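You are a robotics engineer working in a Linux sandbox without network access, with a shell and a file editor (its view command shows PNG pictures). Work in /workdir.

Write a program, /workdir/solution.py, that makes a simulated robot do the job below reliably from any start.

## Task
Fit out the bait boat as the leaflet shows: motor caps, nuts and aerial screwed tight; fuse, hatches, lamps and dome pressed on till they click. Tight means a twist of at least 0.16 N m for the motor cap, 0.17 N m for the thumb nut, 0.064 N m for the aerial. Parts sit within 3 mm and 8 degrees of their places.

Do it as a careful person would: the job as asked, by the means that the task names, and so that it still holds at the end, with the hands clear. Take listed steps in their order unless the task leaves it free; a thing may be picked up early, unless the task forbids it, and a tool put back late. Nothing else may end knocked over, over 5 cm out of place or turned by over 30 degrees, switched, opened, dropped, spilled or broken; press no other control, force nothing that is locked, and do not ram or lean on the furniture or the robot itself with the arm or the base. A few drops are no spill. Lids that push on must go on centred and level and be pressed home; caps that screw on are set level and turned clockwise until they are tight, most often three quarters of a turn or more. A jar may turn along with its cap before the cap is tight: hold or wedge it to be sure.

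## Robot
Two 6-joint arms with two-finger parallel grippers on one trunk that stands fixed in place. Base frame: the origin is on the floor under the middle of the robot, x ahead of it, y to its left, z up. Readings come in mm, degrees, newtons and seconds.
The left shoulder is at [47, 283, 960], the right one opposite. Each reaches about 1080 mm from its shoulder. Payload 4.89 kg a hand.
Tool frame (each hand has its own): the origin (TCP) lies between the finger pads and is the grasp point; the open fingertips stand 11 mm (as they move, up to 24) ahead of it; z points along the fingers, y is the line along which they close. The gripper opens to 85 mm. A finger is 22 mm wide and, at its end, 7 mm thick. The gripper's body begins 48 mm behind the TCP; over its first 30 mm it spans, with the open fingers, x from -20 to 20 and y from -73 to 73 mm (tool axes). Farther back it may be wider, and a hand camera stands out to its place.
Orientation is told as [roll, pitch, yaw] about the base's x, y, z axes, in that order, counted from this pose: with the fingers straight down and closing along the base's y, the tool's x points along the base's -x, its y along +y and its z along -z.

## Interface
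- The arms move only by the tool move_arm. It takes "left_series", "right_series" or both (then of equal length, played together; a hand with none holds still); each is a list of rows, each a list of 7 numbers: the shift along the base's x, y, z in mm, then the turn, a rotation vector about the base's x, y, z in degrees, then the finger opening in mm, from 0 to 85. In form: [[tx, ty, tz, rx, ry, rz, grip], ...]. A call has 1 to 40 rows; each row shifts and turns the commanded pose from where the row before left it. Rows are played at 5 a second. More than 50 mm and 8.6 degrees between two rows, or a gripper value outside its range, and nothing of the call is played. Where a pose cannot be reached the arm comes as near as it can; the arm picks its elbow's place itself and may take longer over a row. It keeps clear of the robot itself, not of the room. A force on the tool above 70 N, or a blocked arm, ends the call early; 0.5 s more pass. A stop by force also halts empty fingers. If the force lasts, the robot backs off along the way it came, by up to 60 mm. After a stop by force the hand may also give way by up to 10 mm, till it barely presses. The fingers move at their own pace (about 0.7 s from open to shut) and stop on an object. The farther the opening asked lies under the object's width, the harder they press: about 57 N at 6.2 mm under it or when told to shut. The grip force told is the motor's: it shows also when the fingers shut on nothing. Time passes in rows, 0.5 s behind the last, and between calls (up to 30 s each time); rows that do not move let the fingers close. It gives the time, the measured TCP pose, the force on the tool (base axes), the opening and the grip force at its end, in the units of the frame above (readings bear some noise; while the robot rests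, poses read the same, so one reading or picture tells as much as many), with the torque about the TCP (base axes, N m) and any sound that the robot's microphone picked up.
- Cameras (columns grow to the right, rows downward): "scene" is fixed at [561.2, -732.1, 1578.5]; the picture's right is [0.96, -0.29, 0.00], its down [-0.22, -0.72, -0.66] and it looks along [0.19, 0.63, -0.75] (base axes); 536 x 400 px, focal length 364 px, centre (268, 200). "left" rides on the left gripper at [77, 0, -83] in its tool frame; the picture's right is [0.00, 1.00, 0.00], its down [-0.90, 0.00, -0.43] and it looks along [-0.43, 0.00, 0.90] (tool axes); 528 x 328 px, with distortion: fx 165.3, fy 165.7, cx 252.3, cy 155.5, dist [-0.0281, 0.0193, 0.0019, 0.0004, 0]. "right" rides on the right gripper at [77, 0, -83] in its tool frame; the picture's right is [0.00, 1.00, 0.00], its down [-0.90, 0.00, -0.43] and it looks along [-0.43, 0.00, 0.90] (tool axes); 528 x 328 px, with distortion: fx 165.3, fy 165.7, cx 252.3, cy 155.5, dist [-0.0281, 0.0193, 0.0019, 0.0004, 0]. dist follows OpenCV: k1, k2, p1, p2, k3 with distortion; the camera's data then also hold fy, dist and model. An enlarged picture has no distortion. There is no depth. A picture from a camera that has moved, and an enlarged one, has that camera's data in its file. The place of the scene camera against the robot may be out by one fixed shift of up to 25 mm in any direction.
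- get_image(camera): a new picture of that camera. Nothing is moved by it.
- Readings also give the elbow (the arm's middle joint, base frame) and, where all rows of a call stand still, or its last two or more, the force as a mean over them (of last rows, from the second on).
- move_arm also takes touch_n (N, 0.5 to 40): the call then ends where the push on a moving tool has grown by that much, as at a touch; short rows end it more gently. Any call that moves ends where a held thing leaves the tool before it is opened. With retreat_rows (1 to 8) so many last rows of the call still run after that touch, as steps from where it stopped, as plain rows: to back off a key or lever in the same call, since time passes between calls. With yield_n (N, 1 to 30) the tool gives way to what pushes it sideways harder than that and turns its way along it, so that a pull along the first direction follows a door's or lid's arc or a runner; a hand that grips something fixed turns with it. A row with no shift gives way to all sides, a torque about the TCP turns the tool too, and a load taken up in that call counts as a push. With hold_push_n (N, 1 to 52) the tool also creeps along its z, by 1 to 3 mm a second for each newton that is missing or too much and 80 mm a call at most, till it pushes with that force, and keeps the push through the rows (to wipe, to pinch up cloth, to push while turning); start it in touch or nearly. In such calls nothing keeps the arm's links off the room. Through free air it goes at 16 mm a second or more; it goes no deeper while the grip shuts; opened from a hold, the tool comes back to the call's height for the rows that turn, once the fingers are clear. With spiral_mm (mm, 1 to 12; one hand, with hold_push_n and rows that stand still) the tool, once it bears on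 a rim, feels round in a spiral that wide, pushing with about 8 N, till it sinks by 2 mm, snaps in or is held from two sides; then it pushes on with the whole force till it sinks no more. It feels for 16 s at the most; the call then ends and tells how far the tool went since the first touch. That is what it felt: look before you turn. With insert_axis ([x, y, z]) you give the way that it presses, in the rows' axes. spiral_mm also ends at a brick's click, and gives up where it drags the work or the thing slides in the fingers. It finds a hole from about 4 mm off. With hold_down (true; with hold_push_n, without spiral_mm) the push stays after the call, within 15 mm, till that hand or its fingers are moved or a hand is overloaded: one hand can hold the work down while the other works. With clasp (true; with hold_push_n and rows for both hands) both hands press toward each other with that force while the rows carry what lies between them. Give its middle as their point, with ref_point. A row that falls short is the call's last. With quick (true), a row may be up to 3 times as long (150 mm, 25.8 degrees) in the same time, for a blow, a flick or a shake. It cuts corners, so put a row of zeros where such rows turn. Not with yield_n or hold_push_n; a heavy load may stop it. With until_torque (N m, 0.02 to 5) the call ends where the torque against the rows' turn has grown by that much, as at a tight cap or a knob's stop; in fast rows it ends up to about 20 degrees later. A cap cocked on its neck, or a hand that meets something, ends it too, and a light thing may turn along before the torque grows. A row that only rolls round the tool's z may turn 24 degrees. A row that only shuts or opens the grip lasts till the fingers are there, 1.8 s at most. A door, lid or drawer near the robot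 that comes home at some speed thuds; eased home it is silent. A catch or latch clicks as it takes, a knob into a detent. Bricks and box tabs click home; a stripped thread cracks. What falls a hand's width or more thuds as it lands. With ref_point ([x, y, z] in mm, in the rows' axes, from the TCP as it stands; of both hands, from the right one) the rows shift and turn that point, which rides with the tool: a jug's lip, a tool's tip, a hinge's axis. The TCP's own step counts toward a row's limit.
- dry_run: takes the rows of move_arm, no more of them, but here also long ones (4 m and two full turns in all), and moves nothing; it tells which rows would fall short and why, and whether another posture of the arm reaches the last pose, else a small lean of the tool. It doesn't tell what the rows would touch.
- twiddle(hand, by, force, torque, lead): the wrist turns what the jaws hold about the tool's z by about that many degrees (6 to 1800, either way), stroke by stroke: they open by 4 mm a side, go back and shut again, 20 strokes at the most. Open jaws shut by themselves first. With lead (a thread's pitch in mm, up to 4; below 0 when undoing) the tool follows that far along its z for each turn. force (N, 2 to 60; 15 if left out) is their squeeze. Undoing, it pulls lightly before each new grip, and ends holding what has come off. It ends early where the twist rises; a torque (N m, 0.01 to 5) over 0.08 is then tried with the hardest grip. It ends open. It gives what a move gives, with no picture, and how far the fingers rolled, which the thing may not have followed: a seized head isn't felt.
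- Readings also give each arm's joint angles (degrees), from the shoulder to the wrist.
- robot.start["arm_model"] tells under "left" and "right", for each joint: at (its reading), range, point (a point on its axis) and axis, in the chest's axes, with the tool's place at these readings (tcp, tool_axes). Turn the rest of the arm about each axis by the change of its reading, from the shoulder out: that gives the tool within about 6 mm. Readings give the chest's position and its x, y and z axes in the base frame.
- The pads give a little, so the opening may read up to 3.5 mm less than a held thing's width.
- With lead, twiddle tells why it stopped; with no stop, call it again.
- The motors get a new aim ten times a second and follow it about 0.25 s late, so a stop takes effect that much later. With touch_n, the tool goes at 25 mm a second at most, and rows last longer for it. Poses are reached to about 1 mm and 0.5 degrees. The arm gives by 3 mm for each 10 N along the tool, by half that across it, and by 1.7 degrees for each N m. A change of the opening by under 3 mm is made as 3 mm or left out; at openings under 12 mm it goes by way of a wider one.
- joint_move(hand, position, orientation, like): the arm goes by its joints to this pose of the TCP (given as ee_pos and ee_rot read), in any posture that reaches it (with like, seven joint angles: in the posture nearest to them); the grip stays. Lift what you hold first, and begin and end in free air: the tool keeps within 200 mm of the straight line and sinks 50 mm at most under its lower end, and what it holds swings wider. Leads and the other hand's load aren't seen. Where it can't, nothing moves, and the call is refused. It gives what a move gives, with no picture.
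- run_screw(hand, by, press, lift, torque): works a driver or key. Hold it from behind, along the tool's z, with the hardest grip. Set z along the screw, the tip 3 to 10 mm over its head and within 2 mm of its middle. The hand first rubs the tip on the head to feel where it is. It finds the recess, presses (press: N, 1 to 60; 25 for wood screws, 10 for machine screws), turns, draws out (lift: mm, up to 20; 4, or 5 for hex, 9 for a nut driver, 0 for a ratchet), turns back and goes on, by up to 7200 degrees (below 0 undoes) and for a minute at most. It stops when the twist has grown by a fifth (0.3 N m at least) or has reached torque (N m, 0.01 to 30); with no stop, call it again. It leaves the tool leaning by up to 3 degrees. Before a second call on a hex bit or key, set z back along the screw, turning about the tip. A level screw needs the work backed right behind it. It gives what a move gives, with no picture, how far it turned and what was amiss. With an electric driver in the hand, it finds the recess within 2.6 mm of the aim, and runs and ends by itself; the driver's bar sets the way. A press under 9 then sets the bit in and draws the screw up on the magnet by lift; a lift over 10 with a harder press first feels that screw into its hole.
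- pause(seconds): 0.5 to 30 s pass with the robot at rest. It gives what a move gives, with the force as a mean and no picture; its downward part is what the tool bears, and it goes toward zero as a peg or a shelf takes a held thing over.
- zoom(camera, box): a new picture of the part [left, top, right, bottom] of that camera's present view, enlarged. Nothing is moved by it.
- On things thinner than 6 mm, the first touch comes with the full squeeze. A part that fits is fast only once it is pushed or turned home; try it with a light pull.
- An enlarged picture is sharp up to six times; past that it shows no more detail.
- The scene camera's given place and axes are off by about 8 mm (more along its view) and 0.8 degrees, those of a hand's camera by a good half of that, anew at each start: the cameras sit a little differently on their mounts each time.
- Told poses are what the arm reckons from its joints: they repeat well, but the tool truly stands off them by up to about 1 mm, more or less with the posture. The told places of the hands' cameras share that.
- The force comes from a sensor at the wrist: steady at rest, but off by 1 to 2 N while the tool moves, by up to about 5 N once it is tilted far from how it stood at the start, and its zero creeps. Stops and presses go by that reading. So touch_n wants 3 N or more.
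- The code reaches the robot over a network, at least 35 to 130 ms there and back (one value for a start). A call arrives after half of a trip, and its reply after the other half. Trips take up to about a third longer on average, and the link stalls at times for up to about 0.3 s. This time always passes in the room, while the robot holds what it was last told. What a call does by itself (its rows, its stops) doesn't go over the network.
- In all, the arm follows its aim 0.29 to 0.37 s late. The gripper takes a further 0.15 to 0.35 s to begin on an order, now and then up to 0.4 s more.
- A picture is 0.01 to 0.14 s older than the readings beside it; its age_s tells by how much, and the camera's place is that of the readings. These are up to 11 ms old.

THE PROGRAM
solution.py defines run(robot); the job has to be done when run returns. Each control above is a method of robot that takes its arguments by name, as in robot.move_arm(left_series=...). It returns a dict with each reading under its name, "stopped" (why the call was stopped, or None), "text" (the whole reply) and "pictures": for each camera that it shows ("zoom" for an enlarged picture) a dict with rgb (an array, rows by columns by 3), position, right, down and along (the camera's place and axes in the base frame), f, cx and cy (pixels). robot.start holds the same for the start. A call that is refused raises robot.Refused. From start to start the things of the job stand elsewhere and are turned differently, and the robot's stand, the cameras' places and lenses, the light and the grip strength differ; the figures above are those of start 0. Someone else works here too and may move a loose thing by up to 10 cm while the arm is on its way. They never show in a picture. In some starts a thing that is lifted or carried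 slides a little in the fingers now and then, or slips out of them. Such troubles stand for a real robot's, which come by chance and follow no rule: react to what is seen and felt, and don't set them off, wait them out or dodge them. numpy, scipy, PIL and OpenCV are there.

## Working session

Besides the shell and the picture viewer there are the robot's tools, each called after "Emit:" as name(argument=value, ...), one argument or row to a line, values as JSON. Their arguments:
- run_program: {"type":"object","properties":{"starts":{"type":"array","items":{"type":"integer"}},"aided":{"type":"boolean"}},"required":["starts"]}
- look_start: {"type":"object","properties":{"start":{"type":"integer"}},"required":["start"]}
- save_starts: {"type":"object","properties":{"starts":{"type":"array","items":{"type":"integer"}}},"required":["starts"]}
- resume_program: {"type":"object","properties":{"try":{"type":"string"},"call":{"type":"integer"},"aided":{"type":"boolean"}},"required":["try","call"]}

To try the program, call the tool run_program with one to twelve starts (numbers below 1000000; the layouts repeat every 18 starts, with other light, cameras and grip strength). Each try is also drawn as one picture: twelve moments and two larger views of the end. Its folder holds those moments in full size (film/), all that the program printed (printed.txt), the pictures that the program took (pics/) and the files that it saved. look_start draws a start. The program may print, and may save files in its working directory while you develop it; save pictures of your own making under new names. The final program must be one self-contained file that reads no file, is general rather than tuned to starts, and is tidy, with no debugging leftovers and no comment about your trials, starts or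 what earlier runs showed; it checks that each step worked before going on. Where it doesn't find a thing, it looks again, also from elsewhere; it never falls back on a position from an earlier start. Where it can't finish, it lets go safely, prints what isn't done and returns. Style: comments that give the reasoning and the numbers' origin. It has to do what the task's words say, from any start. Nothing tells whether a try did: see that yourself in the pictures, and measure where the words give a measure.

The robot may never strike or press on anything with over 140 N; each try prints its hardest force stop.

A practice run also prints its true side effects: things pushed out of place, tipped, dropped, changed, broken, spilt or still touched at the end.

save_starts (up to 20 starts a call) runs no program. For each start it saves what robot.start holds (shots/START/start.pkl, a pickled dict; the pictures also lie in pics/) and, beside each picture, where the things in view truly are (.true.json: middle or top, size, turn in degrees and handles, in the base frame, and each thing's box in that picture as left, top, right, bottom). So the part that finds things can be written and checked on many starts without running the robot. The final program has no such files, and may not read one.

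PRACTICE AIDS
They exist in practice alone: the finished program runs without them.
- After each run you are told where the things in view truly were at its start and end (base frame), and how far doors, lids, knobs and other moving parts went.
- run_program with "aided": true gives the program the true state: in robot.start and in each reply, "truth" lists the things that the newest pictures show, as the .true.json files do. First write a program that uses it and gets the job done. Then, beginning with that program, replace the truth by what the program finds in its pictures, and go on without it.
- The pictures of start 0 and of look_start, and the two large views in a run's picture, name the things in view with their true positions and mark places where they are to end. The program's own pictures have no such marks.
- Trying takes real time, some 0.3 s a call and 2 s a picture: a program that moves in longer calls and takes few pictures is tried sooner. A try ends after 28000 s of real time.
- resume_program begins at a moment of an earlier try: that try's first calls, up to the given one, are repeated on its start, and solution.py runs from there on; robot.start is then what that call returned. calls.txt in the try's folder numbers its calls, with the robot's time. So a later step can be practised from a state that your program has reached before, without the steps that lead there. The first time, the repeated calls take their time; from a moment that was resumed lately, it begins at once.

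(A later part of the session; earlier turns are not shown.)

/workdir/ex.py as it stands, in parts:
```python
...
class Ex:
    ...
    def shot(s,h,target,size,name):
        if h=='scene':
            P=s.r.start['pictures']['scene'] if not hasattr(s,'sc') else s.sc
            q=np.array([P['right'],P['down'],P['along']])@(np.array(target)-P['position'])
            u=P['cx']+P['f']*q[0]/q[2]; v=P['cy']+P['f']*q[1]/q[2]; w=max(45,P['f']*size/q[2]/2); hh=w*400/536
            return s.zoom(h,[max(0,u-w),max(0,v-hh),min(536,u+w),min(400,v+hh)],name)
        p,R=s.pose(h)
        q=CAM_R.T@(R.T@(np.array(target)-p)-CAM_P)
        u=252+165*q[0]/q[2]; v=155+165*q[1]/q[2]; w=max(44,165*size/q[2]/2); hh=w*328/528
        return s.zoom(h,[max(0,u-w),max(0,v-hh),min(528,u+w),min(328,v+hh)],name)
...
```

View /workdir/v/a.png

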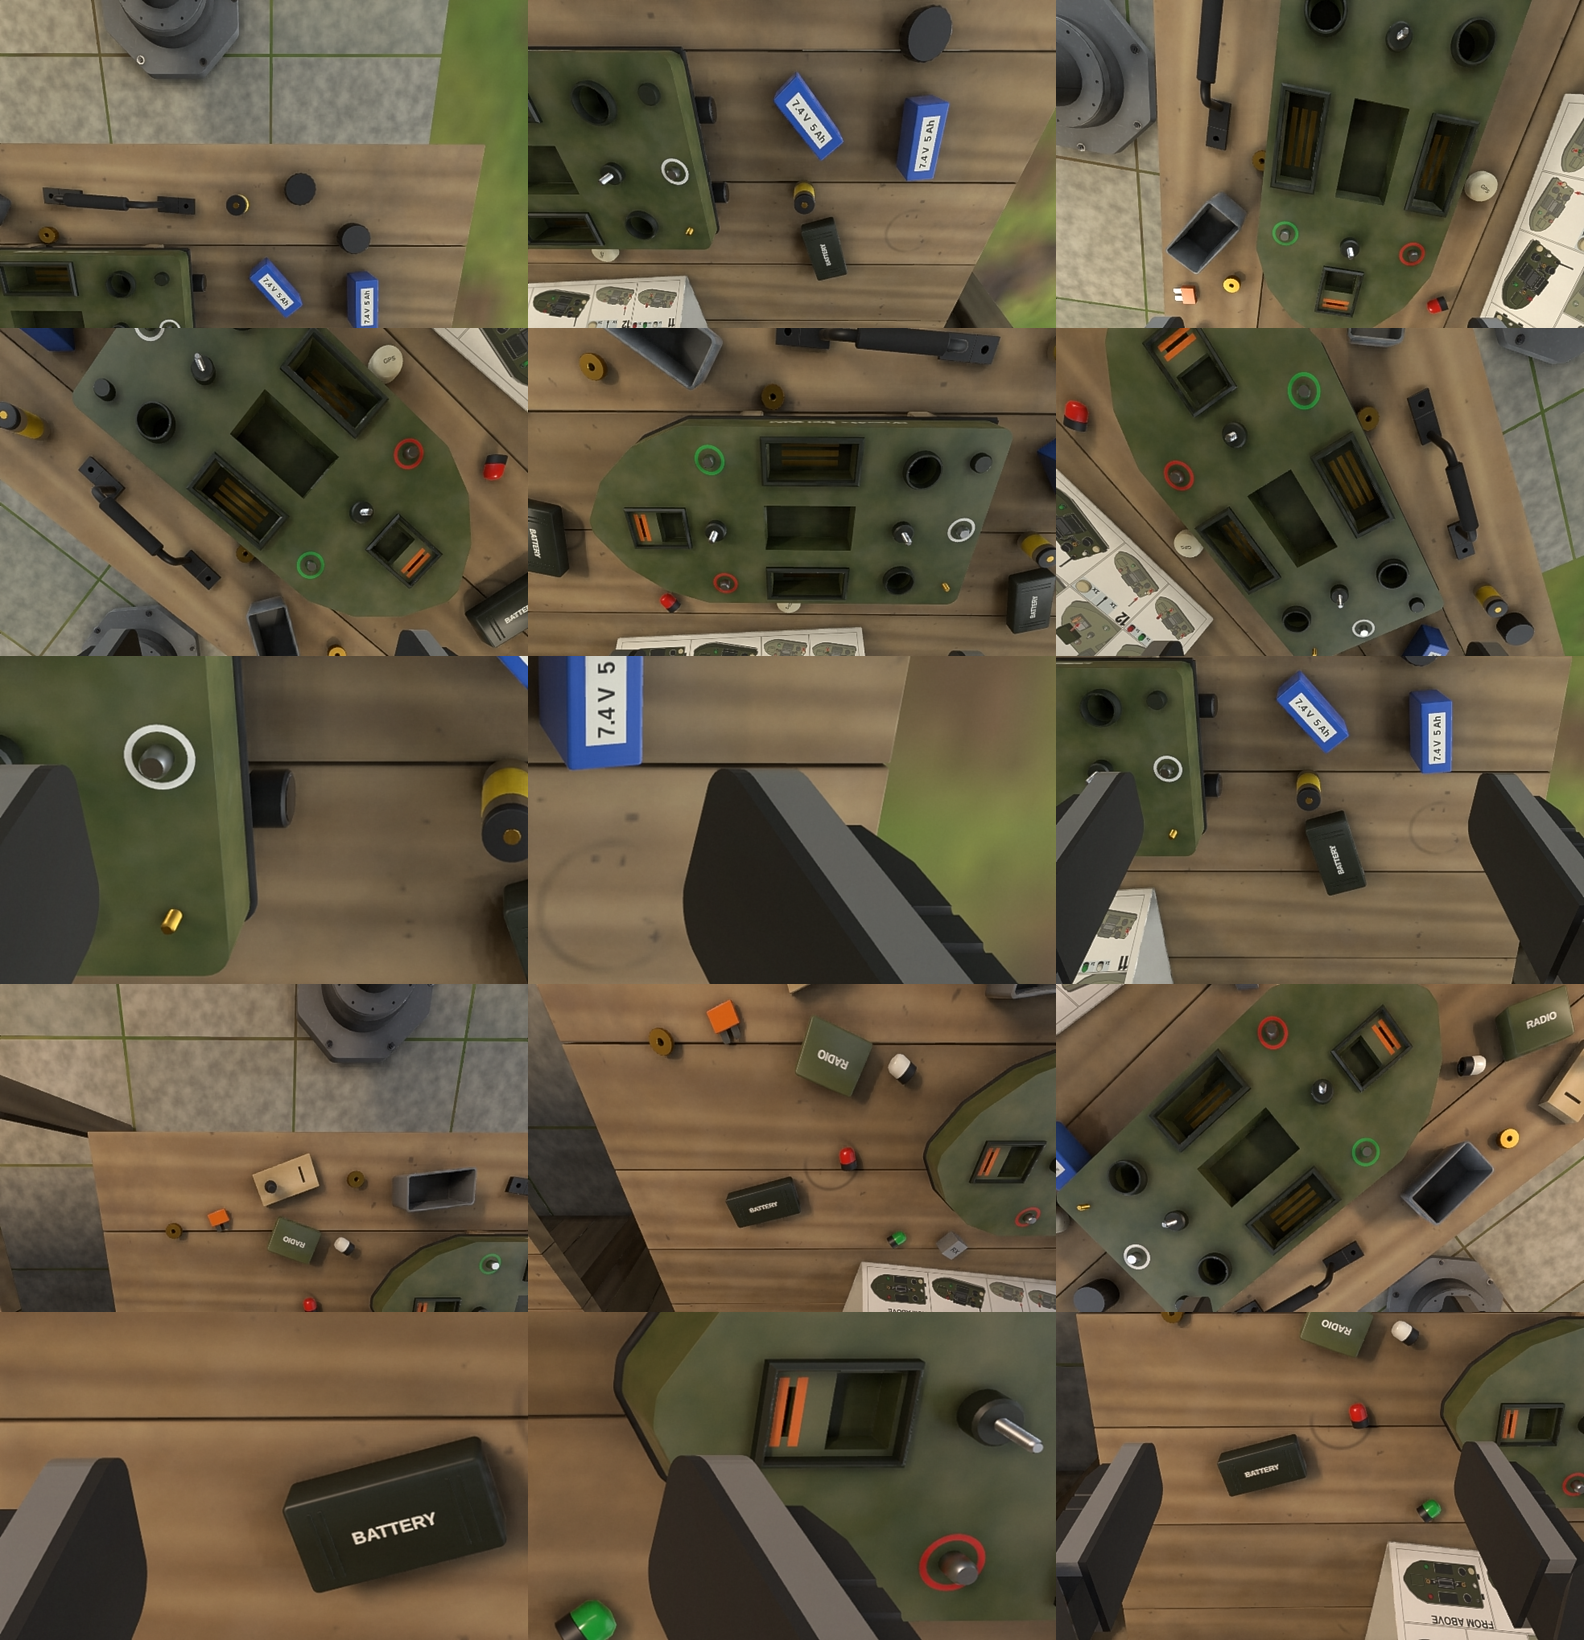

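```bash
mkdir -p /workdir/src && cd /workdir; cat > src/a_geom.py <<'E'
import itertools

import cv2
import numpy as np
from scipy.spatial import ConvexHull
from scipy.spatial.transform import Rotation

# ----------------------------------------------------------------------------------------------
# Poses and arm geometry.  A pose is a 4 x 4 matrix; lengths are mm, angles degrees.
# ----------------------------------------------------------------------------------------------
UP = np.array([0.0, 0.0, 1.0])
SIDE = {"left": 1, "right": -1}


def pose(at=(0, 0, 0), turn=(0, 0, 0)):
    """The pose with this origin and this rotation vector."""
    T = np.eye(4)
    T[:3, :3] = cv2.Rodrigues(np.radians(np.asarray(turn, float)))[0]
    T[:3, 3] = at
    return T


def rx(a):
    return pose(turn=(a, 0, 0))


def ry(a):
    return pose(turn=(0, a, 0))


def rz(a):
    return pose(turn=(0, 0, a))


def inv(T):
    out = np.eye(4)
    out[:3, :3] = T[:3, :3].T
    out[:3, 3] = -T[:3, :3].T @ T[:3, 3]
    return out


def apply(T, points):
    return np.asarray(points, float) @ T[:3, :3].T + T[:3, 3]


def shifted(T, by):
    return pose(by) @ T


def unit(v):
    return np.asarray(v, float) / np.linalg.norm(v)


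def turn_between(A, B):
    """The rotation vector, in base axes, that takes A's axes to B's."""
    return np.degrees(Rotation.from_matrix(B[:3, :3] @ A[:3, :3].T).as_rotvec())


def lean(axis):
    """How far a unit vector is off the vertical."""
    return np.degrees(np.arccos(np.clip(axis[2], -1, 1)))


def heading(v):
    return np.degrees(np.arctan2(v[1], v[0]))


FINGERS_DOWN = ry(180)  # the tool's axes at roll = pitch = yaw = 0
E
cat > src/b_fit.py <<'E'


# ----------------------------------------------------------------------------------------------
# Shapes.  Every thing is a list of convex solids, whose outlines can be laid over a picture.
# ----------------------------------------------------------------------------------------------
class Solid:
    def __init__(self, points, colour=None, outline=True):
        self.points = np.asarray(points, float)
        self.colour = colour
        self.outline = outline
        self.flat = np.linalg.svd(self.points - self.points.mean(0))[1][2] < 1e-6
        if not self.flat:
            self.planes = np.unique(ConvexHull(self.points).equations.round(5), axis=0)

    def hides(self, eye, points):
        """Which points are hidden from the eye by this solid, shrunk by 0.4 mm to spare its skin."""
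        if self.flat:
            return np.zeros(len(points), bool)
        depth = points @ self.planes[:, :3].T + self.planes[:, 3] + 0.4
        rate = (eye - points) @ self.planes[:, :3].T
        t = -depth / np.where(np.abs(rate) < 1e-9, 1e-9, rate)
        enter = np.where(rate < 0, t, 0).max(1)
        leave = np.where(rate >= 0, t, 1).min(1)
        return np.maximum(enter, 0) < np.minimum(leave, 1)


def lathe(profile, colour=None, at=(0, 0), sides=36, **more):
    """A body turned about z from (radius, z) pairs; a single pair gives a flat disc."""
    a = np.arange(sides) * 2 * np.pi / sides
    rings = [np.c_[at[0] + r * np.cos(a), at[1] + r * np.sin(a), np.full(sides, z)]
             for r, z in profile]
    return Solid(np.vstack(rings), colour, **more)


def block(length, width, low, high, colour=None, at=(0, 0), rounding=0.0, **more):
    """A box with its edges rounded; with low == high, a flat rectangle."""
    ball = [unit(d) for d in itertools.product((0, 1), repeat=3) if any(d)] if rounding else [np.zeros(3)]
    half = np.array([length, width, high - low]) / 2 - rounding
    points = [np.array(s) * (half + rounding * d)
              for s in itertools.product((-1, 1), repeat=3) for d in ball]
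    return Solid(np.unique(points, axis=0) + [at[0], at[1], (low + high) / 2], colour, **more)


class View:
    """One picture with the pose of its camera (x right, y down, z along)."""

    def __init__(self, picture, correction=np.eye(4)):
        self.rgb = picture["rgb"].astype(np.float32)
        self.told = pose(picture["position"])
        axes = np.array([picture["right"], picture["down"], picture["along"]]).T
        self.told[:3, :3] = Rotation.from_matrix(axes).as_matrix()
        self.camera = self.told @ correction
        self.f = picture["f"]
        self.centre = np.array([picture["cx"], picture["cy"]]) - 0.5  # pixel i spans i .. i + 1
        self.size = np.array(self.rgb.shape[1::-1])

    def pixels(self, in_camera):
        return self.centre + self.f * in_camera[..., :2] / np.maximum(in_camera[..., 2:], 1.0)

    def project(self, points):
        return self.pixels(apply(inv(self.camera), points))

    def inside(self, pixels, margin=0):
        return ((pixels >= margin) & (pixels <= self.size - 1 - margin)).all(-1)

    def on_level(self, pixels, z):
        """Where the rays through these pixels meet the level z."""
        pixels = np.asarray(pixels, float)
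        rays = np.concatenate([(pixels - self.centre) / self.f, np.ones_like(pixels[..., :1])], -1)
        rays = rays @ self.camera[:3, :3].T
        return self.camera[:3, 3] + rays * (z - self.camera[2, 3]) / np.minimum(rays[..., 2:], -1e-3)


def outline(view, solids, in_camera, screens=(), spacing=4.0):
    """Points on the visible outlines of the solids, with their outward normals in the picture.

    in_camera is the pose of the solids in the camera's frame; screens are (solids, pose in the
    camera's frame) of other things that may stand in the way.
    """
    points, normals, owners = [np.zeros((0, 3))], [np.zeros((0, 2))], [np.zeros(0, int)]
    for i, solid in enumerate(solids):
        seen = apply(in_camera, solid.points)
        if not solid.outline or seen[:, 2].min() < 5:
            continue
        uv = view.pixels(seen)
        ring = cv2.convexHull(uv.astype(np.float32), returnPoints=False)[:, 0]
        step = uv[np.roll(ring, -1)] - uv[ring]
        length = np.maximum(np.linalg.norm(step, axis=1), 1e-9)
        ends = np.cumsum(length)
        along = np.arange(spacing / 2, ends[-1], max(spacing, ends[-1] / 400))
        k = np.searchsorted(ends, along)
        share = (1 - (ends[k] - along) / length[k])[:, None]
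        points.append(solid.points[ring[k]] * (1 - share) + solid.points[np.roll(ring, -1)[k]] * share)
        normals.append(step[k][:, ::-1] * [1, -1] / length[k][:, None])
        owners.append(np.full(len(k), i))
    points, normals, owners = map(np.concatenate, (points, normals, owners))
    keep = view.inside(view.pixels(apply(in_camera, points)), 3)
    for group, where in [(solids, in_camera), *screens]:
        eye = inv(where)[:3, 3]
        local = apply(inv(where) @ in_camera, points)
        for solid in group:
            keep[keep] = ~solid.hides(eye, local[keep])
    return points[keep], normals[keep], owners[keep]


def edge_profiles(view, pixels, normals, reach):
    """The contrast across the outline at each point, every half pixel out to +-reach pixels.

    Changes of hue count double, since shadows change only the brightness; the contrast is taken
    relative to the local brightness, so that edges in the shade count as well.
    """
    offsets = np.arange(-2 * reach - 2, 2 * reach + 3) / 2
    tangents = normals[:, ::-1] * [1, -1]
    strip = 0
    for aside in (-1.3, 0, 1.3):
        at = (pixels + aside * tangents)[:, None] + offsets[None, :, None] * normals[:, None]
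        strip = strip + cv2.remap(view.rgb, at.astype(np.float32), None, cv2.INTER_LINEAR,
                                  borderMode=cv2.BORDER_REPLICATE) / 3
    change = strip[:, 4:] - strip[:, :-4]
    grey = change.mean(2, keepdims=True)
    contrast = np.sqrt(grey[..., 0] ** 2 + 4 * ((change - grey) ** 2).sum(2))
    return offsets[2:-2], contrast / np.sqrt(strip.mean((1, 2)) + 15)[:, None] / 10


def nearest_edges(view, pixels, normals, reach):
    """For each point: how far out along its normal the best edge lies, and how clear it is."""
    offsets, contrast = edge_profiles(view, pixels, normals, reach)
    middle = contrast[:, 1:-1]
    peaks = (middle >= contrast[:, :-2]) & (middle > contrast[:, 2:])
    worth = peaks * np.sqrt(middle) * np.exp(-0.5 * (offsets[1:-1] / (0.7 * reach)) ** 2)
    k, rows = worth.argmax(1) + 1, np.arange(len(pixels))
    a, b, c = contrast[rows, k - 1], contrast[rows, k], contrast[rows, k + 1]
    fine = np.clip(0.5 * (a - c) / np.minimum(a - 2 * b + c, -1e-6), -0.5, 0.5)
    return offsets[k] + fine / 2, np.clip((b - 0.04) / 0.12, 0, 1) * peaks.any(1)


def fit(scene, start, spread, reaches=(8, 5, 3, 2, 2)):
    """Adjust numbers till model outlines lie on the pictures' edges (robust Gauss-Newton).

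    scene(x) gives a list of (view, solids, pose in the camera's frame, screens); spread is how
    far each number may be off its start.  Returns the numbers, their uncertainty, and the share
    of the outline that lies within a pixel and a half of a clear edge.
    """
    start, spread = np.array(start, float), np.array(spread, float)
    x, sigma, share = start.copy(), spread.copy(), 0.0
    for reach in reaches:
        nudged = [scene(x + 0.01 * e) for e in np.eye(len(x))]
        slopes, gaps, clear = [], [], []
        for i, (view, solids, in_camera, screens) in enumerate(scene(x)):
            points, normals, _ = outline(view, solids, in_camera, screens)
            if len(points) == 0:
                continue
            pixels = view.pixels(apply(in_camera, points))
            gap, weight = nearest_edges(view, pixels, normals, reach)
            moved = [view.pixels(apply(other[i][2], points)) - pixels for other in nudged]
            slopes.append(np.array([(m * normals).sum(1) / 0.01 for m in moved]).T)
            gaps.append(gap)
            clear.append(weight)
        if not slopes:
            break
        slopes, gaps, clear = map(np.concatenate, (slopes, gaps, clear))
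        step = np.zeros(len(x))
        for width in np.geomspace(1.2 * reach, max(0.3 * reach, 0.8), 6):
            # Neighbouring points share their errors, so each counts as good to 2 pixels only.
            weight = clear / (1 + ((gaps - slopes @ step) / width) ** 2) ** 2 / 2.0 ** 2
            normal = (slopes.T * weight) @ slopes + np.diag(spread ** -2)
            step = np.linalg.solve(normal, (slopes.T * weight) @ gaps - (x - start) / spread ** 2)
        x = x + step
        sigma = np.sqrt(np.diag(np.linalg.inv(normal)))
        share = float(np.mean(clear * (np.abs(gaps - slopes @ step) < 1.5)))
    return x, sigma, share
E
cat > dev.py <<'E'
import pickle,glob,sys,os
from PIL import Image
for _f in sorted(glob.glob('/workdir/src/*.py')): exec(compile(open(_f).read(),_f,'exec'))
np.set_printoptions(precision=2,suppress=True,linewidth=170)
def load(f,corr=np.eye(4)):
    d=pickle.load(open(f,'rb')); v=View(d['pic'],corr); v.name=f; v.hand=d['hand'] if 'hand' in d else 'left'; v.rec=d
    return v
def draw(items,scale=2,img=None,col=(255,0,255)):
    view=items[0][0]
    im=cv2.resize(view.rgb.astype(np.uint8),None,fx=scale,fy=scale,interpolation=cv2.INTER_CUBIC) if img is None else img
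    for view,solids,T,screens in items:
        P,N,o=outline(view,solids,T,screens,spacing=5/scale*1.5)
        for u in (view.pixels(apply(T,P))+.5)*scale-.5:
            x,y=int(round(u[0])),int(round(u[1])); im[y:y+1+(scale>1),x:x+1+(scale>1)]=col
    return im
def sheet(ims,out,cols=2):
    h=max(i.shape[0] for i in ims);w=max(i.shape[1] for i in ims)
    M=np.zeros((h*((len(ims)+cols-1)//cols),w*cols,3),np.uint8)
    for k,i in enumerate(ims): M[k//cols*h:k//cols*h+i.shape[0],k%cols*w:k%cols*w+i.shape[1]]=i
    Image.fromarray(M).save(out)
E
cat > t1.py <<'E'
exec(open('dev.py').read())
from scipy.optimize import least_squares
def blobs(v):
    c=v.rgb; r,g,b=c[...,0],c[...,1],c[...,2]
    out={}
    for n,m in dict(red=(r>1.9*g)&(r>1.9*b)&(r>90)&(g<1.5*b+5),green=(g>1.6*r)&(g>1.4*b)&(g>80),white=(c.min(2)>130)&(c.max(2)-c.min(2)<30)).items():
        cs,h=cv2.findContours(m.astype(np.uint8),cv2.RETR_CCOMP,cv2.CHAIN_APPROX_NONE)
        for k,cn in enumerate(cs):
            if h[0][k][3]<0 and h[0][k][2]>=0 and len(cn)>30:
                e=cv2.fitEllipse(cn); P=v.on_level(np.array(e[0]),835); d=max(e[1])*np.linalg.norm(P-v.camera[:3,3])/v.f
                if 25<d<40 and abs(cv2.contourArea(cn)/(np.pi*e[1][0]*e[1][1]/4)-1)<.04: out[n]=np.array(e[0])
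    return out
V=[load(f) for f in sorted(glob.glob('runs/007_start1/left_[cs]*.pkl')+glob.glob('runs/004_start1/t*.pkl')+['runs/004_start1/leaf0.pkl']+[f'runs/006_start1/{n}.pkl' for n in ('stern1','stern2','bow2','side')])]
obs=[(v,n,u) for v in V for n,u in blobs(v).items()]
print([(v.name[-11:-4],n) for v,n,u in obs])
names=['red','green','white']
def res(x):
    r=[]
    for v,n,u in obs:
        P=np.r_[x[6+2*names.index(n):8+2*names.index(n)],x[12]]
        r+=list(v.pixels(apply(inv(v.told@pose(x[:3],x[3:6])),P))-u)
    return np.array(r)
s=least_squares(res,np.r_[np.zeros(6),800,-130,650,-130,730,150,835],loss='soft_l1')
print(s.x,np.abs(s.fun).round(1))
pickle.dump(s.x,open('cal1.pkl','wb'))
corr=pose(s.x[:3],s.x[3:6]); r,g,w=[np.r_[s.x[6+2*i:8+2*i],s.x[12]] for i in range(3)]
X=unit((r+g)/2-w); H=np.eye(4); H[:3,0]=X; H[:3,1]=np.cross(UP,X); H[:3,3]=w+X*165
print(H,apply(inv(H),[r,g,w]))
pickle.dump((corr,H),open('cal1.pkl','wb'))
ims=[]
for f in ['runs/004_start1/top.pkl','runs/007_start1/left_c2.pkl']:
    v=load(f,corr); k=3.5
    xs,ys=np.meshgrid(np.arange(-200,250,1/k),np.arange(120,-120,-1/k))
    uv=v.project(apply(H,np.dstack([xs,ys,0*xs]))).astype(np.float32)
    im=np.clip(cv2.remap(v.rgb,uv,None,cv2.INTER_CUBIC)*1.7,0,255).astype(np.uint8)
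    for x in range(-200,250,20):
        im[::6,int((x+200)*k)]=255; cv2.putText(im,str(x),(int((x+200)*k),12),0,.4,(255,255,0))
    for y in range(-100,120,20):
        im[int((120-y)*k),::6]=255; cv2.putText(im,str(y),(0,int((120-y)*k)),0,.4,(255,255,0))
    ims.append(im)
sheet(ims,'v/a.png',1)
E
python3 t1.py
```

```text
[('rt1/top', 'green'), ('t1/top0', 'red'), ('t1/top0', 'white'), ('t1/top1', 'white'), ('t1/top2', 'white'), ('/stern2', 'white'), ('left_c0', 'red'), ('left_c1', 'red'), ('left_c1', 'white'), ('left_c2', 'red'), ('left_c2', 'white'), ('left_c3', 'red'), ('left_c3', 'white'), ('left_s0', 'white')]
[  38.42  -12.76  -40.76   -2.64   -5.88    1.77  779.59 -134.16  645.03 -139.79  719.84  154.38  842.24] [  0.    0.   56.7 234.8   1.1   1.9   4.8   1.3   4.8   1.3   0.    0.3   0.3   3.3   1.8   2.4   1.8   2.7   4.5   2.6   7.5   0.3   0.7   0.1   2.8   1.4  25.4   1.1]
[[ -0.03   1.     0.   715.58]
 [ -1.    -0.03   0.   -10.57]
 [  0.     0.     1.   842.24]
 [  0.     0.     0.     1.  ]] [[ 121.89   67.19    0.  ]
 [ 131.    -67.19    0.  ]
 [-165.      0.      0.  ]]
```

View /workdir/v/a.png

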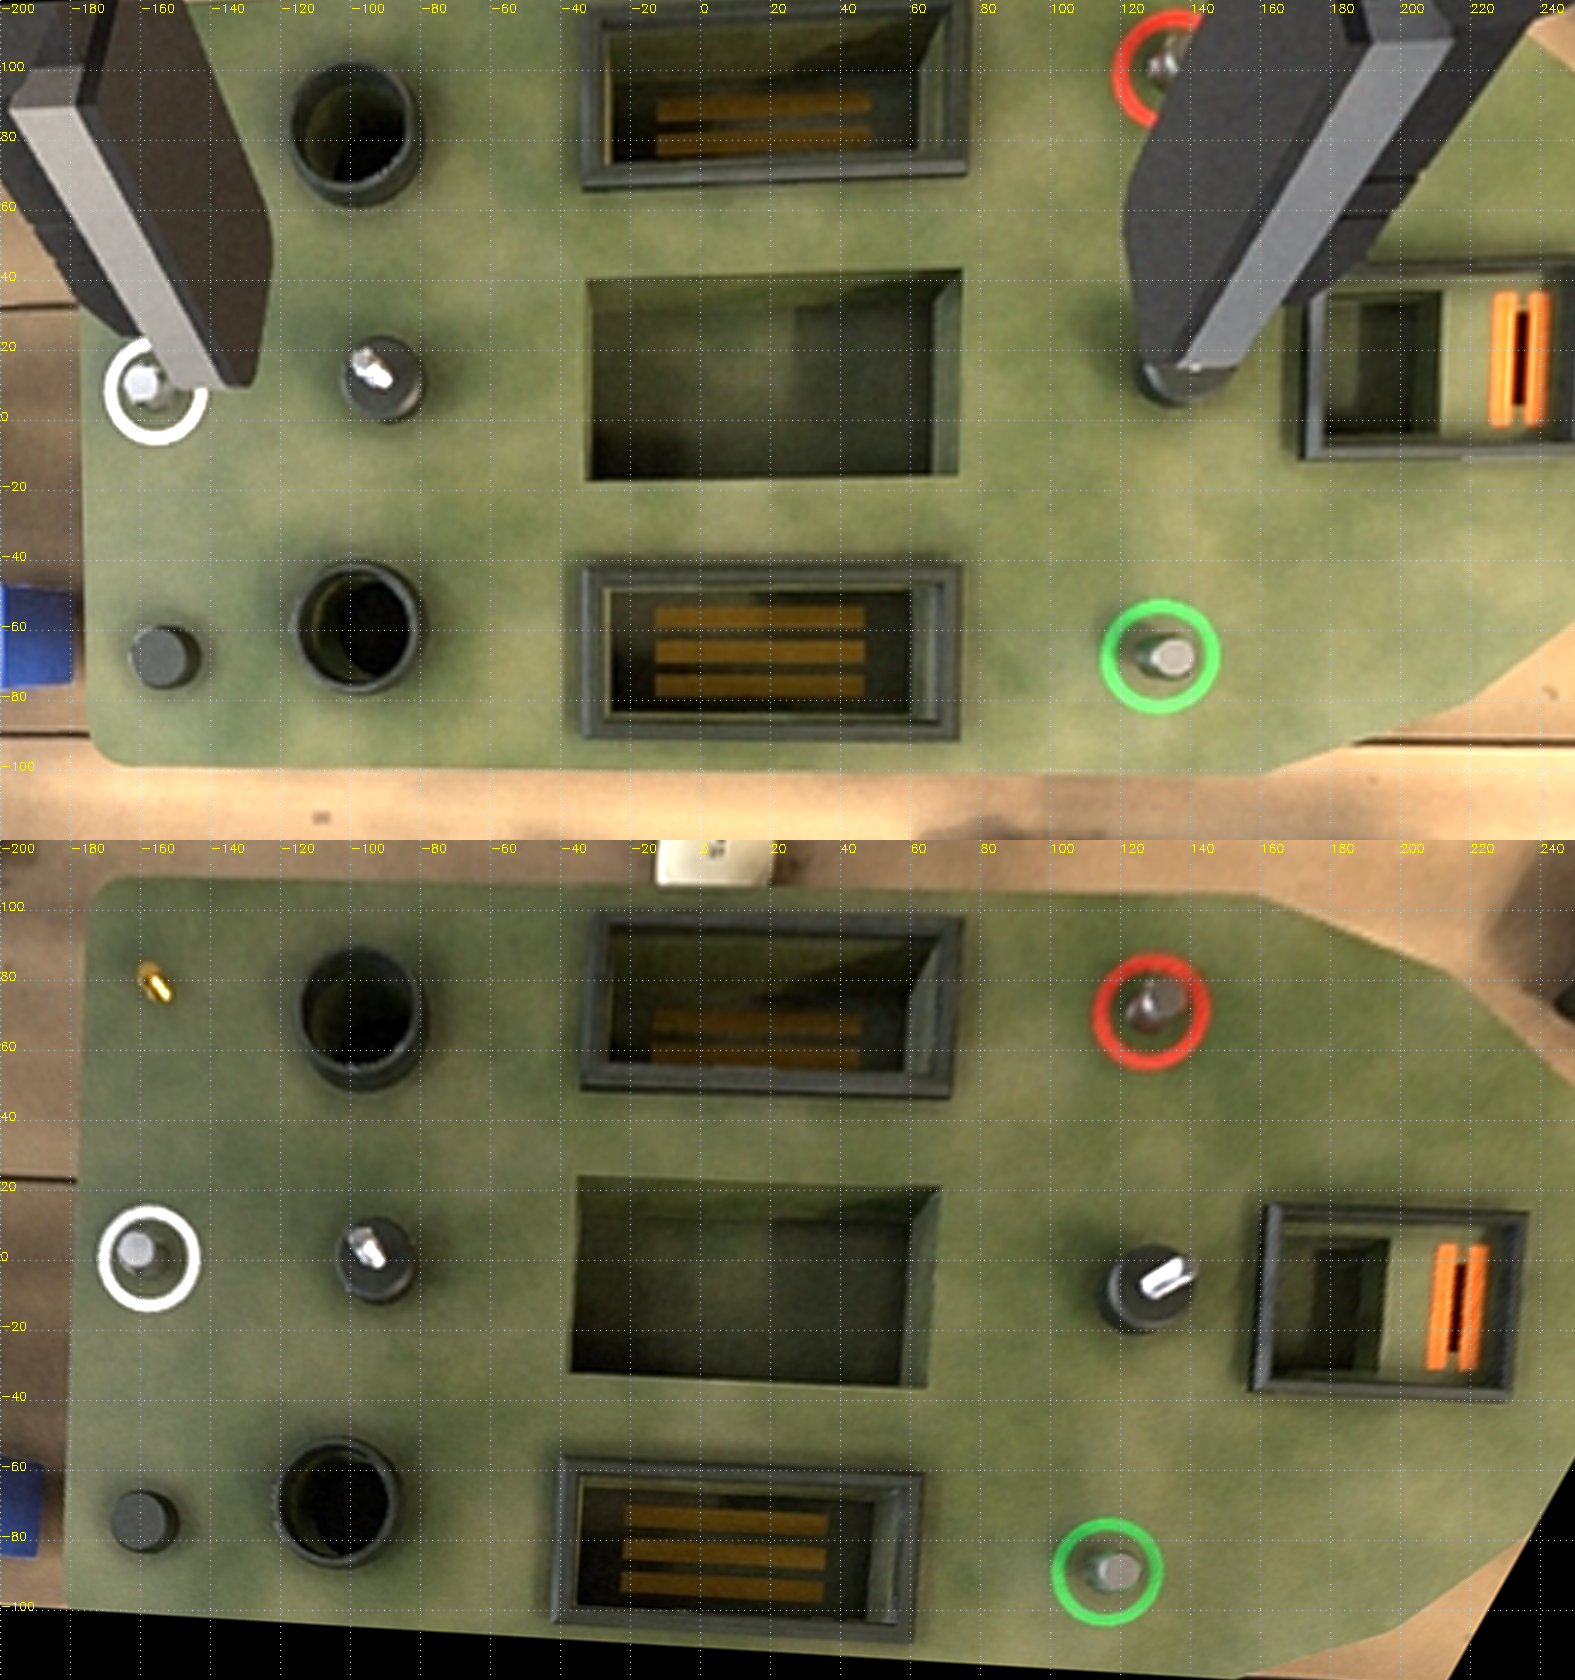

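```bash
cd /workdir; python3 - <<'E'
s=open('t1.py').read()
s=s.replace("green=(g>1.6*r)&(g>1.4*b)&(g>80)","green=(g>1.45*r)&(g>1.45*b)&(g>85)")
s=s.replace("if 25<d<40 and","if 25<d<40 and np.linalg.norm(P[:2]-dict(red=(800,-130),green=(650,-130),white=(725,150))[n])<30 and")
open('t1.py','w').write(s)
E
python3 t1.py
```

```text
[('rt1/top', 'green'), ('t1/top0', 'white'), ('t1/top1', 'green'), ('t1/top1', 'white'), ('t1/top2', 'green'), ('t1/top2', 'white'), ('/stern2', 'white'), ('left_c0', 'red'), ('left_c1', 'red'), ('left_c1', 'white'), ('left_c2', 'red'), ('left_c2', 'white'), ('left_c3', 'red'), ('left_c3', 'white'), ('left_s0', 'white')]
[   0.65   -3.02  -11.66    0.29    0.14    0.25  788.39 -125.42  641.01 -125.32  714.39  142.38  832.73] [0.1 0.3 0.1 0.2 0.1 0.1 0.  0.2 0.  0.  0.  0.1 0.  0.  0.  0.2 0.  0.1 0.1 0.  0.1 0.1 0.2 0.  0.  0.1 0.2 0.  0.  0.1]
[[  0.     1.     0.   714.58]
 [ -1.     0.     0.   -22.61]
 [  0.    -0.     1.   832.73]
 [  0.     0.     0.     1.  ]] [[ 102.89   73.69    0.  ]
 [ 102.62  -73.69    0.  ]
 [-165.      0.      0.  ]]
```

View /workdir/v/a.png

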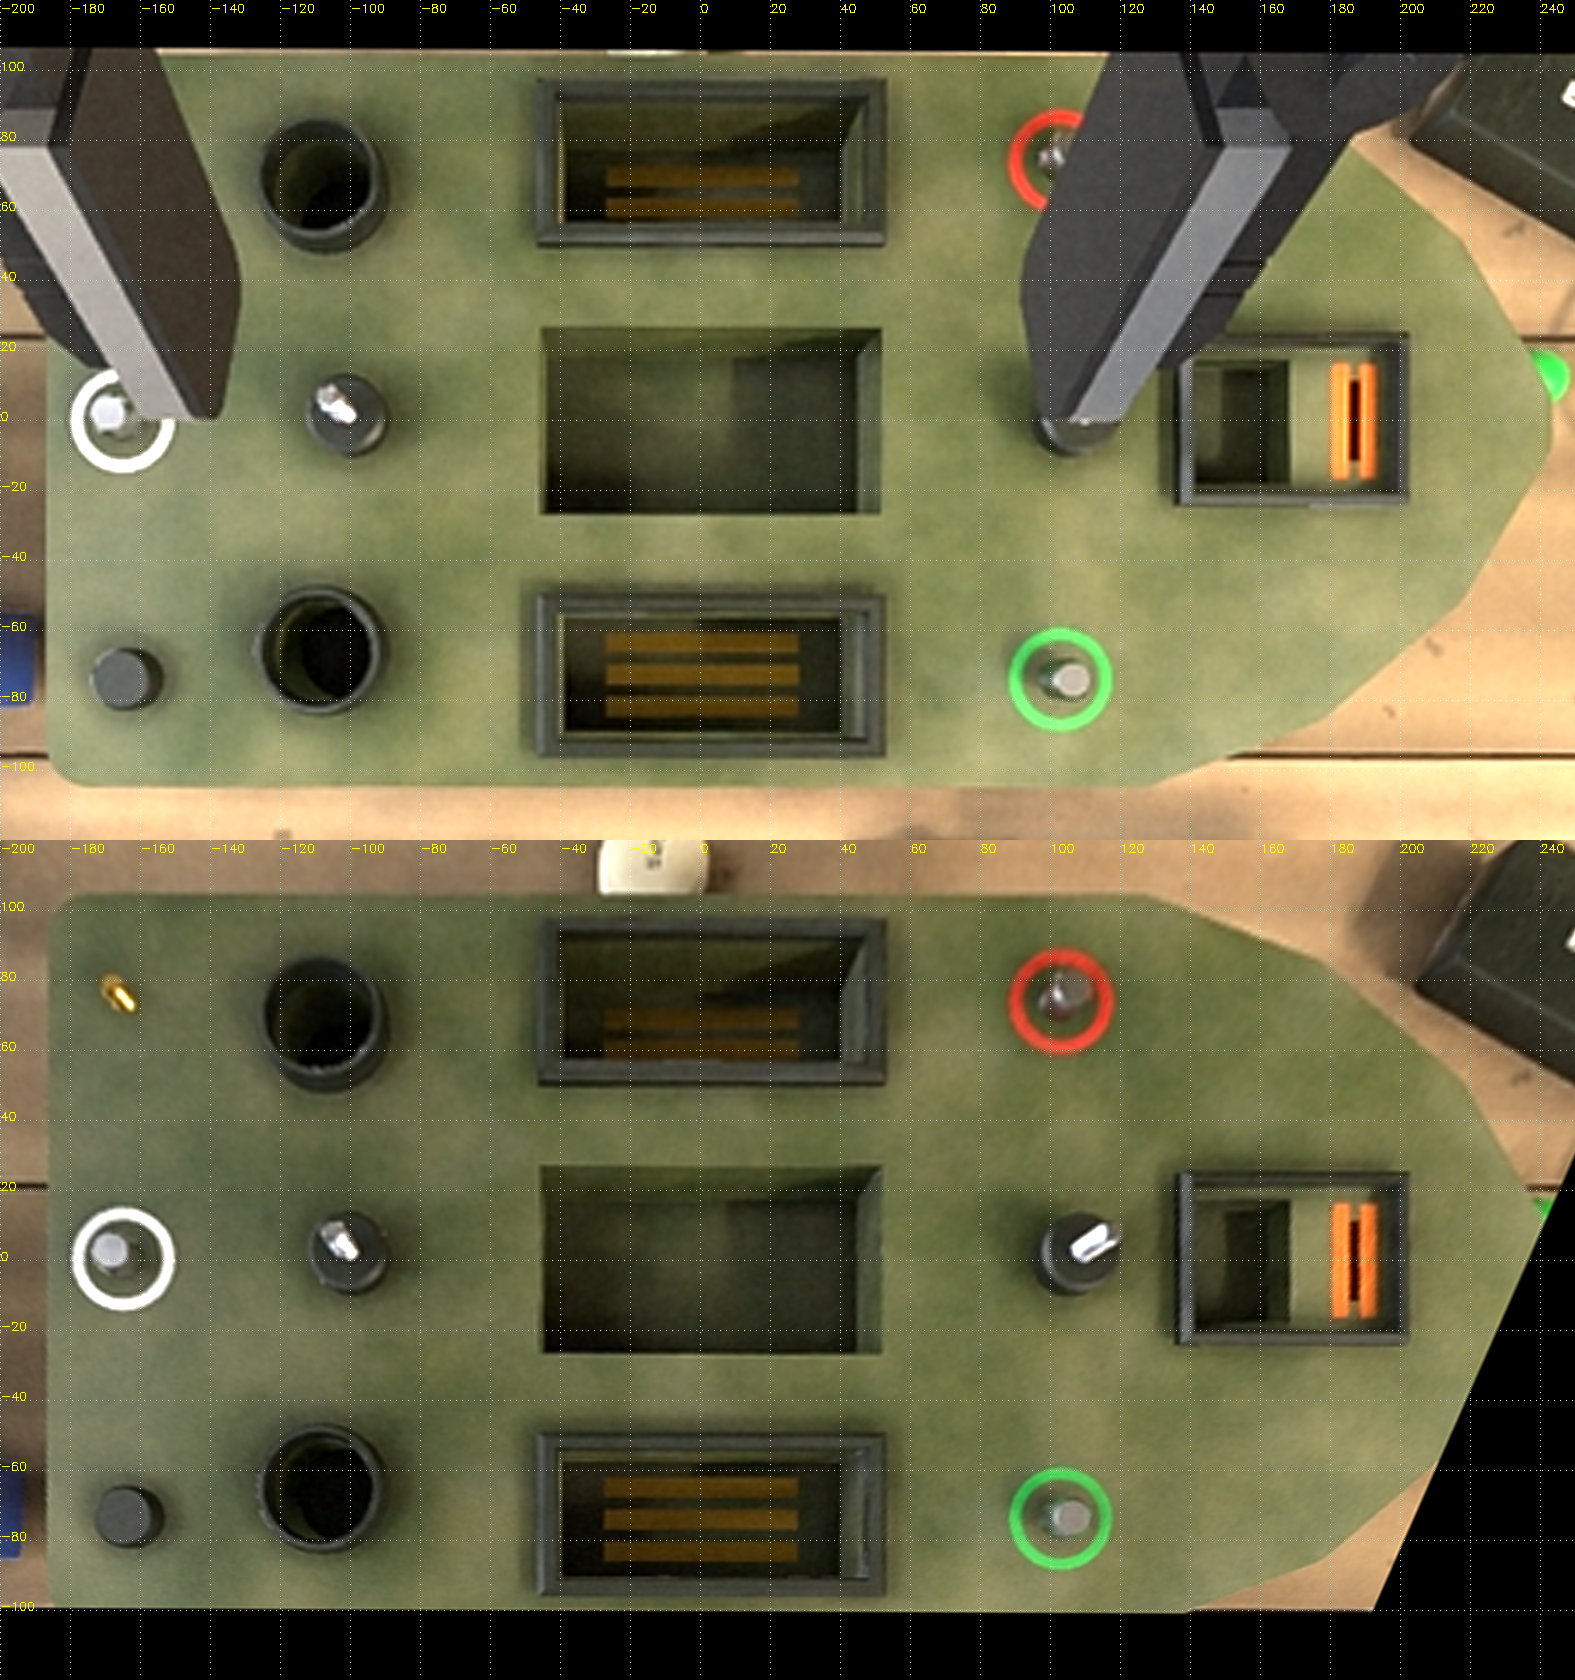

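```bash
cd /workdir; cat >> dev.py <<'E'

def outline_idx(view,solids,T,screens=(),spacing=4.):
    P,N,o=outline(view,solids,T,screens,spacing)
    # express each point as a blend of two vertices of its solid
    idx=[]
    for i in np.unique(o):
        s=solids[i]; uv=view.pixels(apply(T,s.points)); ring=cv2.convexHull(uv.astype(np.float32),returnPoints=False)[:,0]
        A=s.points[ring];B=s.points[np.roll(ring,-1)];D=B-A
        q=P[o==i][:,None]-A; t=np.clip((q*D).sum(2)/np.maximum((D*D).sum(1),1e-12),0,1)
        k=np.linalg.norm(q-t[...,None]*D,axis=2).argmin(1)
        idx.append((i,ring[k],np.roll(ring,-1)[k],t[np.arange(len(k)),k][:,None]))
    return P,N,o,idx
def fit_shape(make,d0,scene,x0,spread,reaches=(6,4,3,2,2),dspread=3.):
    """make(d)->dict of solids lists; scene(x,models)->items with (view,key,T,screens)"""
    keys=list(d0); d=np.array([d0[k] for k in keys],float); dd0=d.copy(); x=np.array(x0,float); x0=x.copy(); spread=np.array(spread,float)
    for reach in reaches:
        M=make(dict(zip(keys,d))); Ms=[make(dict(zip(keys,d+0.01*e))) for e in np.eye(len(d))]
        base=scene(x,M); nud=[scene(x+.01*e,M) for e in np.eye(len(x))]
        J=[];G=[];W=[]
        for i,(v,key,T,scr) in enumerate(base):
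            P,N,o,idx=outline_idx(v,M[key],T,scr)
            if len(P)==0: continue
            px=v.pixels(apply(T,P)); g,w=nearest_edges(v,px,N,reach)
            cols=[]
            for m in Ms:
                Q=np.vstack([m[key][j].points[a]*(1-t)+m[key][j].points[b]*t for j,a,b,t in idx])
                cols.append(((v.pixels(apply(T,Q))-px)*N).sum(1)/.01)
            for n in nud: cols.append(((v.pixels(apply(n[i][2],P))-px)*N).sum(1)/.01)
            J.append(np.array(cols).T);G.append(g);W.append(w)
        J,G,W=map(np.concatenate,(J,G,W)); sp=np.r_[np.full(len(d),dspread),spread]; st=np.zeros(len(sp))
        for width in np.geomspace(1.2*reach,max(.3*reach,.8),6):
            w=W/(1+((G-J@st)/width)**2)**2/4
            A=(J.T*w)@J+np.diag(sp**-2.); st=np.linalg.solve(A,(J.T*w)@G-(np.r_[d-dd0,x-x0])/sp**2)
        d+=st[:len(d)];x+=st[len(d):]; sg=np.sqrt(np.diag(np.linalg.inv(A)))
    print('share',np.mean(W*(np.abs(G-J@st)<1.5)),'med',np.median(np.abs(G-J@st)))
    print(', '.join(f'{k}={a:.2f}({s:.2f})' for k,a,s in zip(keys,d,sg)))
    return dict(zip(keys,d)),x
E
cat > t2.py <<'E'
exec(open('dev.py').read())
corr,H=pickle.load(open('cal1.pkl','rb')); H=H@pose((3,0,0))
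d0=dict(wx=-168,lx=100,ly=74,ro=15,ri=11.5,pr=6,ph=10,pc=4.8,wl=98,ww=54,sx=102,br=11,bh=12,bc=10,sr=3.5,sh=36,tx=-110,ty=66,tr=18.5,th=10,tc=17.5,dx=-168,dy=-74,dr=9,dh=9,dc=8,ax=-168,ay=74,ar=3,ah=9,
  by=73,bl=98,bw=46,bth=5,cx=165,cl=66,cw=50,cth=5,fx=184,fl=33,fo=6.5,fi=1.8,rx=151,rl=28,rw=36,stern=-190,beam=105,k1=125,k2x=175,k2y=86,k3x=215,k3y=52,k4=240,k4y=6,side=30)
def make(d):
    S=[]
    for at in [(d['wx'],0),(d['lx'],d['ly']),(d['lx'],-d['ly'])]:
        S+=[lathe([(d['ro'],0)],at=at),lathe([(d['ri'],0)],at=at),lathe([(d['pr'],0),(d['pr'],d['ph']-1.5),(d['pc'],d['ph'])],at=at)]
    S+=[block(d['wl'],d['ww'],0,0)]
    for s in(-1,1):
        at=(s*d['sx'],0)
        S+=[lathe([(d['br'],0),(d['br'],d['bh']-1),(d['bc'],d['bh'])],at=at),lathe([(d['sr'],d['bh']),(d['sr'],d['sh']-1.5),(d['sr']-1,d['sh'])],at=at)]
        S+=[lathe([(d['tr'],0),(d['tr'],d['th']-1),(d['tc'],d['th'])],at=(d['tx'],s*d['ty']))]
        S+=[block(d['bl'],d['bw'],0,d['bth'],at=(0,s*d['by']))]
        S+=[block(d['fo']-d['fi'],d['fl'],0,0,at=(d['fx']+s*(d['fo']+d['fi'])/2,0))]
    S+=[lathe([(d['dr'],0),(d['dr'],d['dh']-1),(d['dc'],d['dh'])],at=(d['dx'],d['dy'])),lathe([(d['ar'],0),(d['ar'],d['ah']-1),(d['ar']-.8,d['ah'])],at=(d['ax'],d['ay']))]
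    S+=[block(d['cl'],d['cw'],0,d['cth'],at=(d['cx'],0)),block(d['rl'],d['rw'],0,0,at=(d['rx'],0))]
    half=[(d['stern'],d['beam']-10),(d['stern']+3,d['beam']-3),(d['stern']+10,d['beam']),(d['k1'],d['beam']),(d['k2x'],d['k2y']),(d['k3x'],d['k3y']),(d['k4'],d['k4y'])]
    S+=[Solid([(x,s*y,0) for x,y in half for s in(-1,1)])]
    return {'h':S}
V=[load(f) for f in sorted(glob.glob('runs/007_start1/left_[c]*.pkl')+glob.glob('runs/004_start1/top[01].pkl')+['runs/004_start1/leaf.pkl']+[f'runs/006_start1/{n}.pkl' for n in ('stern1','stern2','bow2','side')])]
VR=[load(f) for f in sorted(glob.glob('runs/007_start1/right_[c]*.pkl')+[f'runs/006_start1/{n}.pkl' for n in ('bay0','bay1')])]
print([v.name[-12:] for v in V])
def scene(x,M):
    Hh=H@pose(x[:3],(0,0,x[3])); C=corr@pose(x[4:7],x[7:10])
    return [(v,'h',inv(pose(x[10+3*i:13+3*i])@v.told@C)@Hh,()) for i,v in enumerate(V)]
sp=[2]*4+[2]*3+[.3]*3+[.3]*3*len(V)
d,x=fit_shape(make,d0,scene,np.zeros(len(sp)),sp,reaches=(8,6,4,3,2,2))
print(x[:10],x[10:].reshape(-1,3)); M=make(d)
pickle.dump((corr@pose(x[4:7],x[7:10]),H@pose(x[:3],(0,0,x[3]))),open('cal2.pkl','wb'))
it=scene(x,M)
sheet([draw([(it[i][0],M['h'],it[i][2],())],1.5) for i in (0,1,3,4,5,6,8,9)],'v/a.png',2)
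E
time python3 t2.py
```

```text
['rt1/leaf.pkl', 'rt1/top0.pkl', 'rt1/top1.pkl', 'rt1/bow2.pkl', 'rt1/side.pkl', '1/stern1.pkl', '1/stern2.pkl', '/left_c0.pkl', '/left_c1.pkl', '/left_c2.pkl', '/left_c3.pkl']
share 0.9335447 med 0.1979623493042751
wx=-168.00(0.20), lx=100.19(0.16), ly=73.96(0.12), ro=14.59(0.07), ri=11.32(0.08), pr=6.00(0.10), ph=9.72(0.47), pc=4.83(0.47), wl=97.90(0.23), ww=53.81(0.16), sx=102.06(0.15), br=10.65(0.10), bh=11.91(0.26), bc=9.53(0.58), sr=2.91(0.10), sh=31.18(0.66), tx=-109.97(0.16), ty=65.92(0.11), tr=18.55(0.07), th=9.15(0.22), tc=18.26(0.57), dx=-165.04(0.23), dy=-73.99(0.15), dr=8.91(0.12), dh=7.78(0.59), dc=8.35(0.44), ax=-168.06(0.29), ay=73.90(0.29), ar=2.80(0.18), ah=9.57(0.83), by=73.00(0.10), bl=98.91(0.19), bw=47.03(0.15), bth=3.72(0.16), cx=165.06(0.38), cl=64.98(0.68), cw=48.77(0.36), cth=3.80(0.27), fx=184.00(3.00), fl=33.00(3.00), fo=6.50(3.00), fi=1.80(3.00), rx=151.00(3.00), rl=28.00(3.00), rw=36.00(3.00), stern=-189.88(0.22), beam=104.85(0.13), k1=124.91(1.04), k2x=174.62(1.49), k2y=85.81(0.89), k3x=215.11(1.69), k3y=51.72(1.67), k4=241.03(2.03), k4y=6.59(2.72), side=30.00(3.00)
[ 0.07 -0.16 -0.06 -0.04 -0.12 -0.11 -0.52  0.    0.02  0.  ] [[-0.16  0.13 -0.03]
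 [ 0.14  0.01  0.03]
 [-0.16 -0.04 -0.1 ]
 [ 0.14  0.02  0.01]
 [ 0.24 -0.01  0.07]
 [-0.08  0.12  0.09]
 [-0.04  0.11 -0.08]
 [-0.02  0.18 -0.05]
 [-0.17 -0.22  0.03]
 [-0.02 -0.05  0.11]
 [ 0.14 -0.24 -0.08]]
real	0m7.393s
user	0m11.574s
sys	0m0.170s
```

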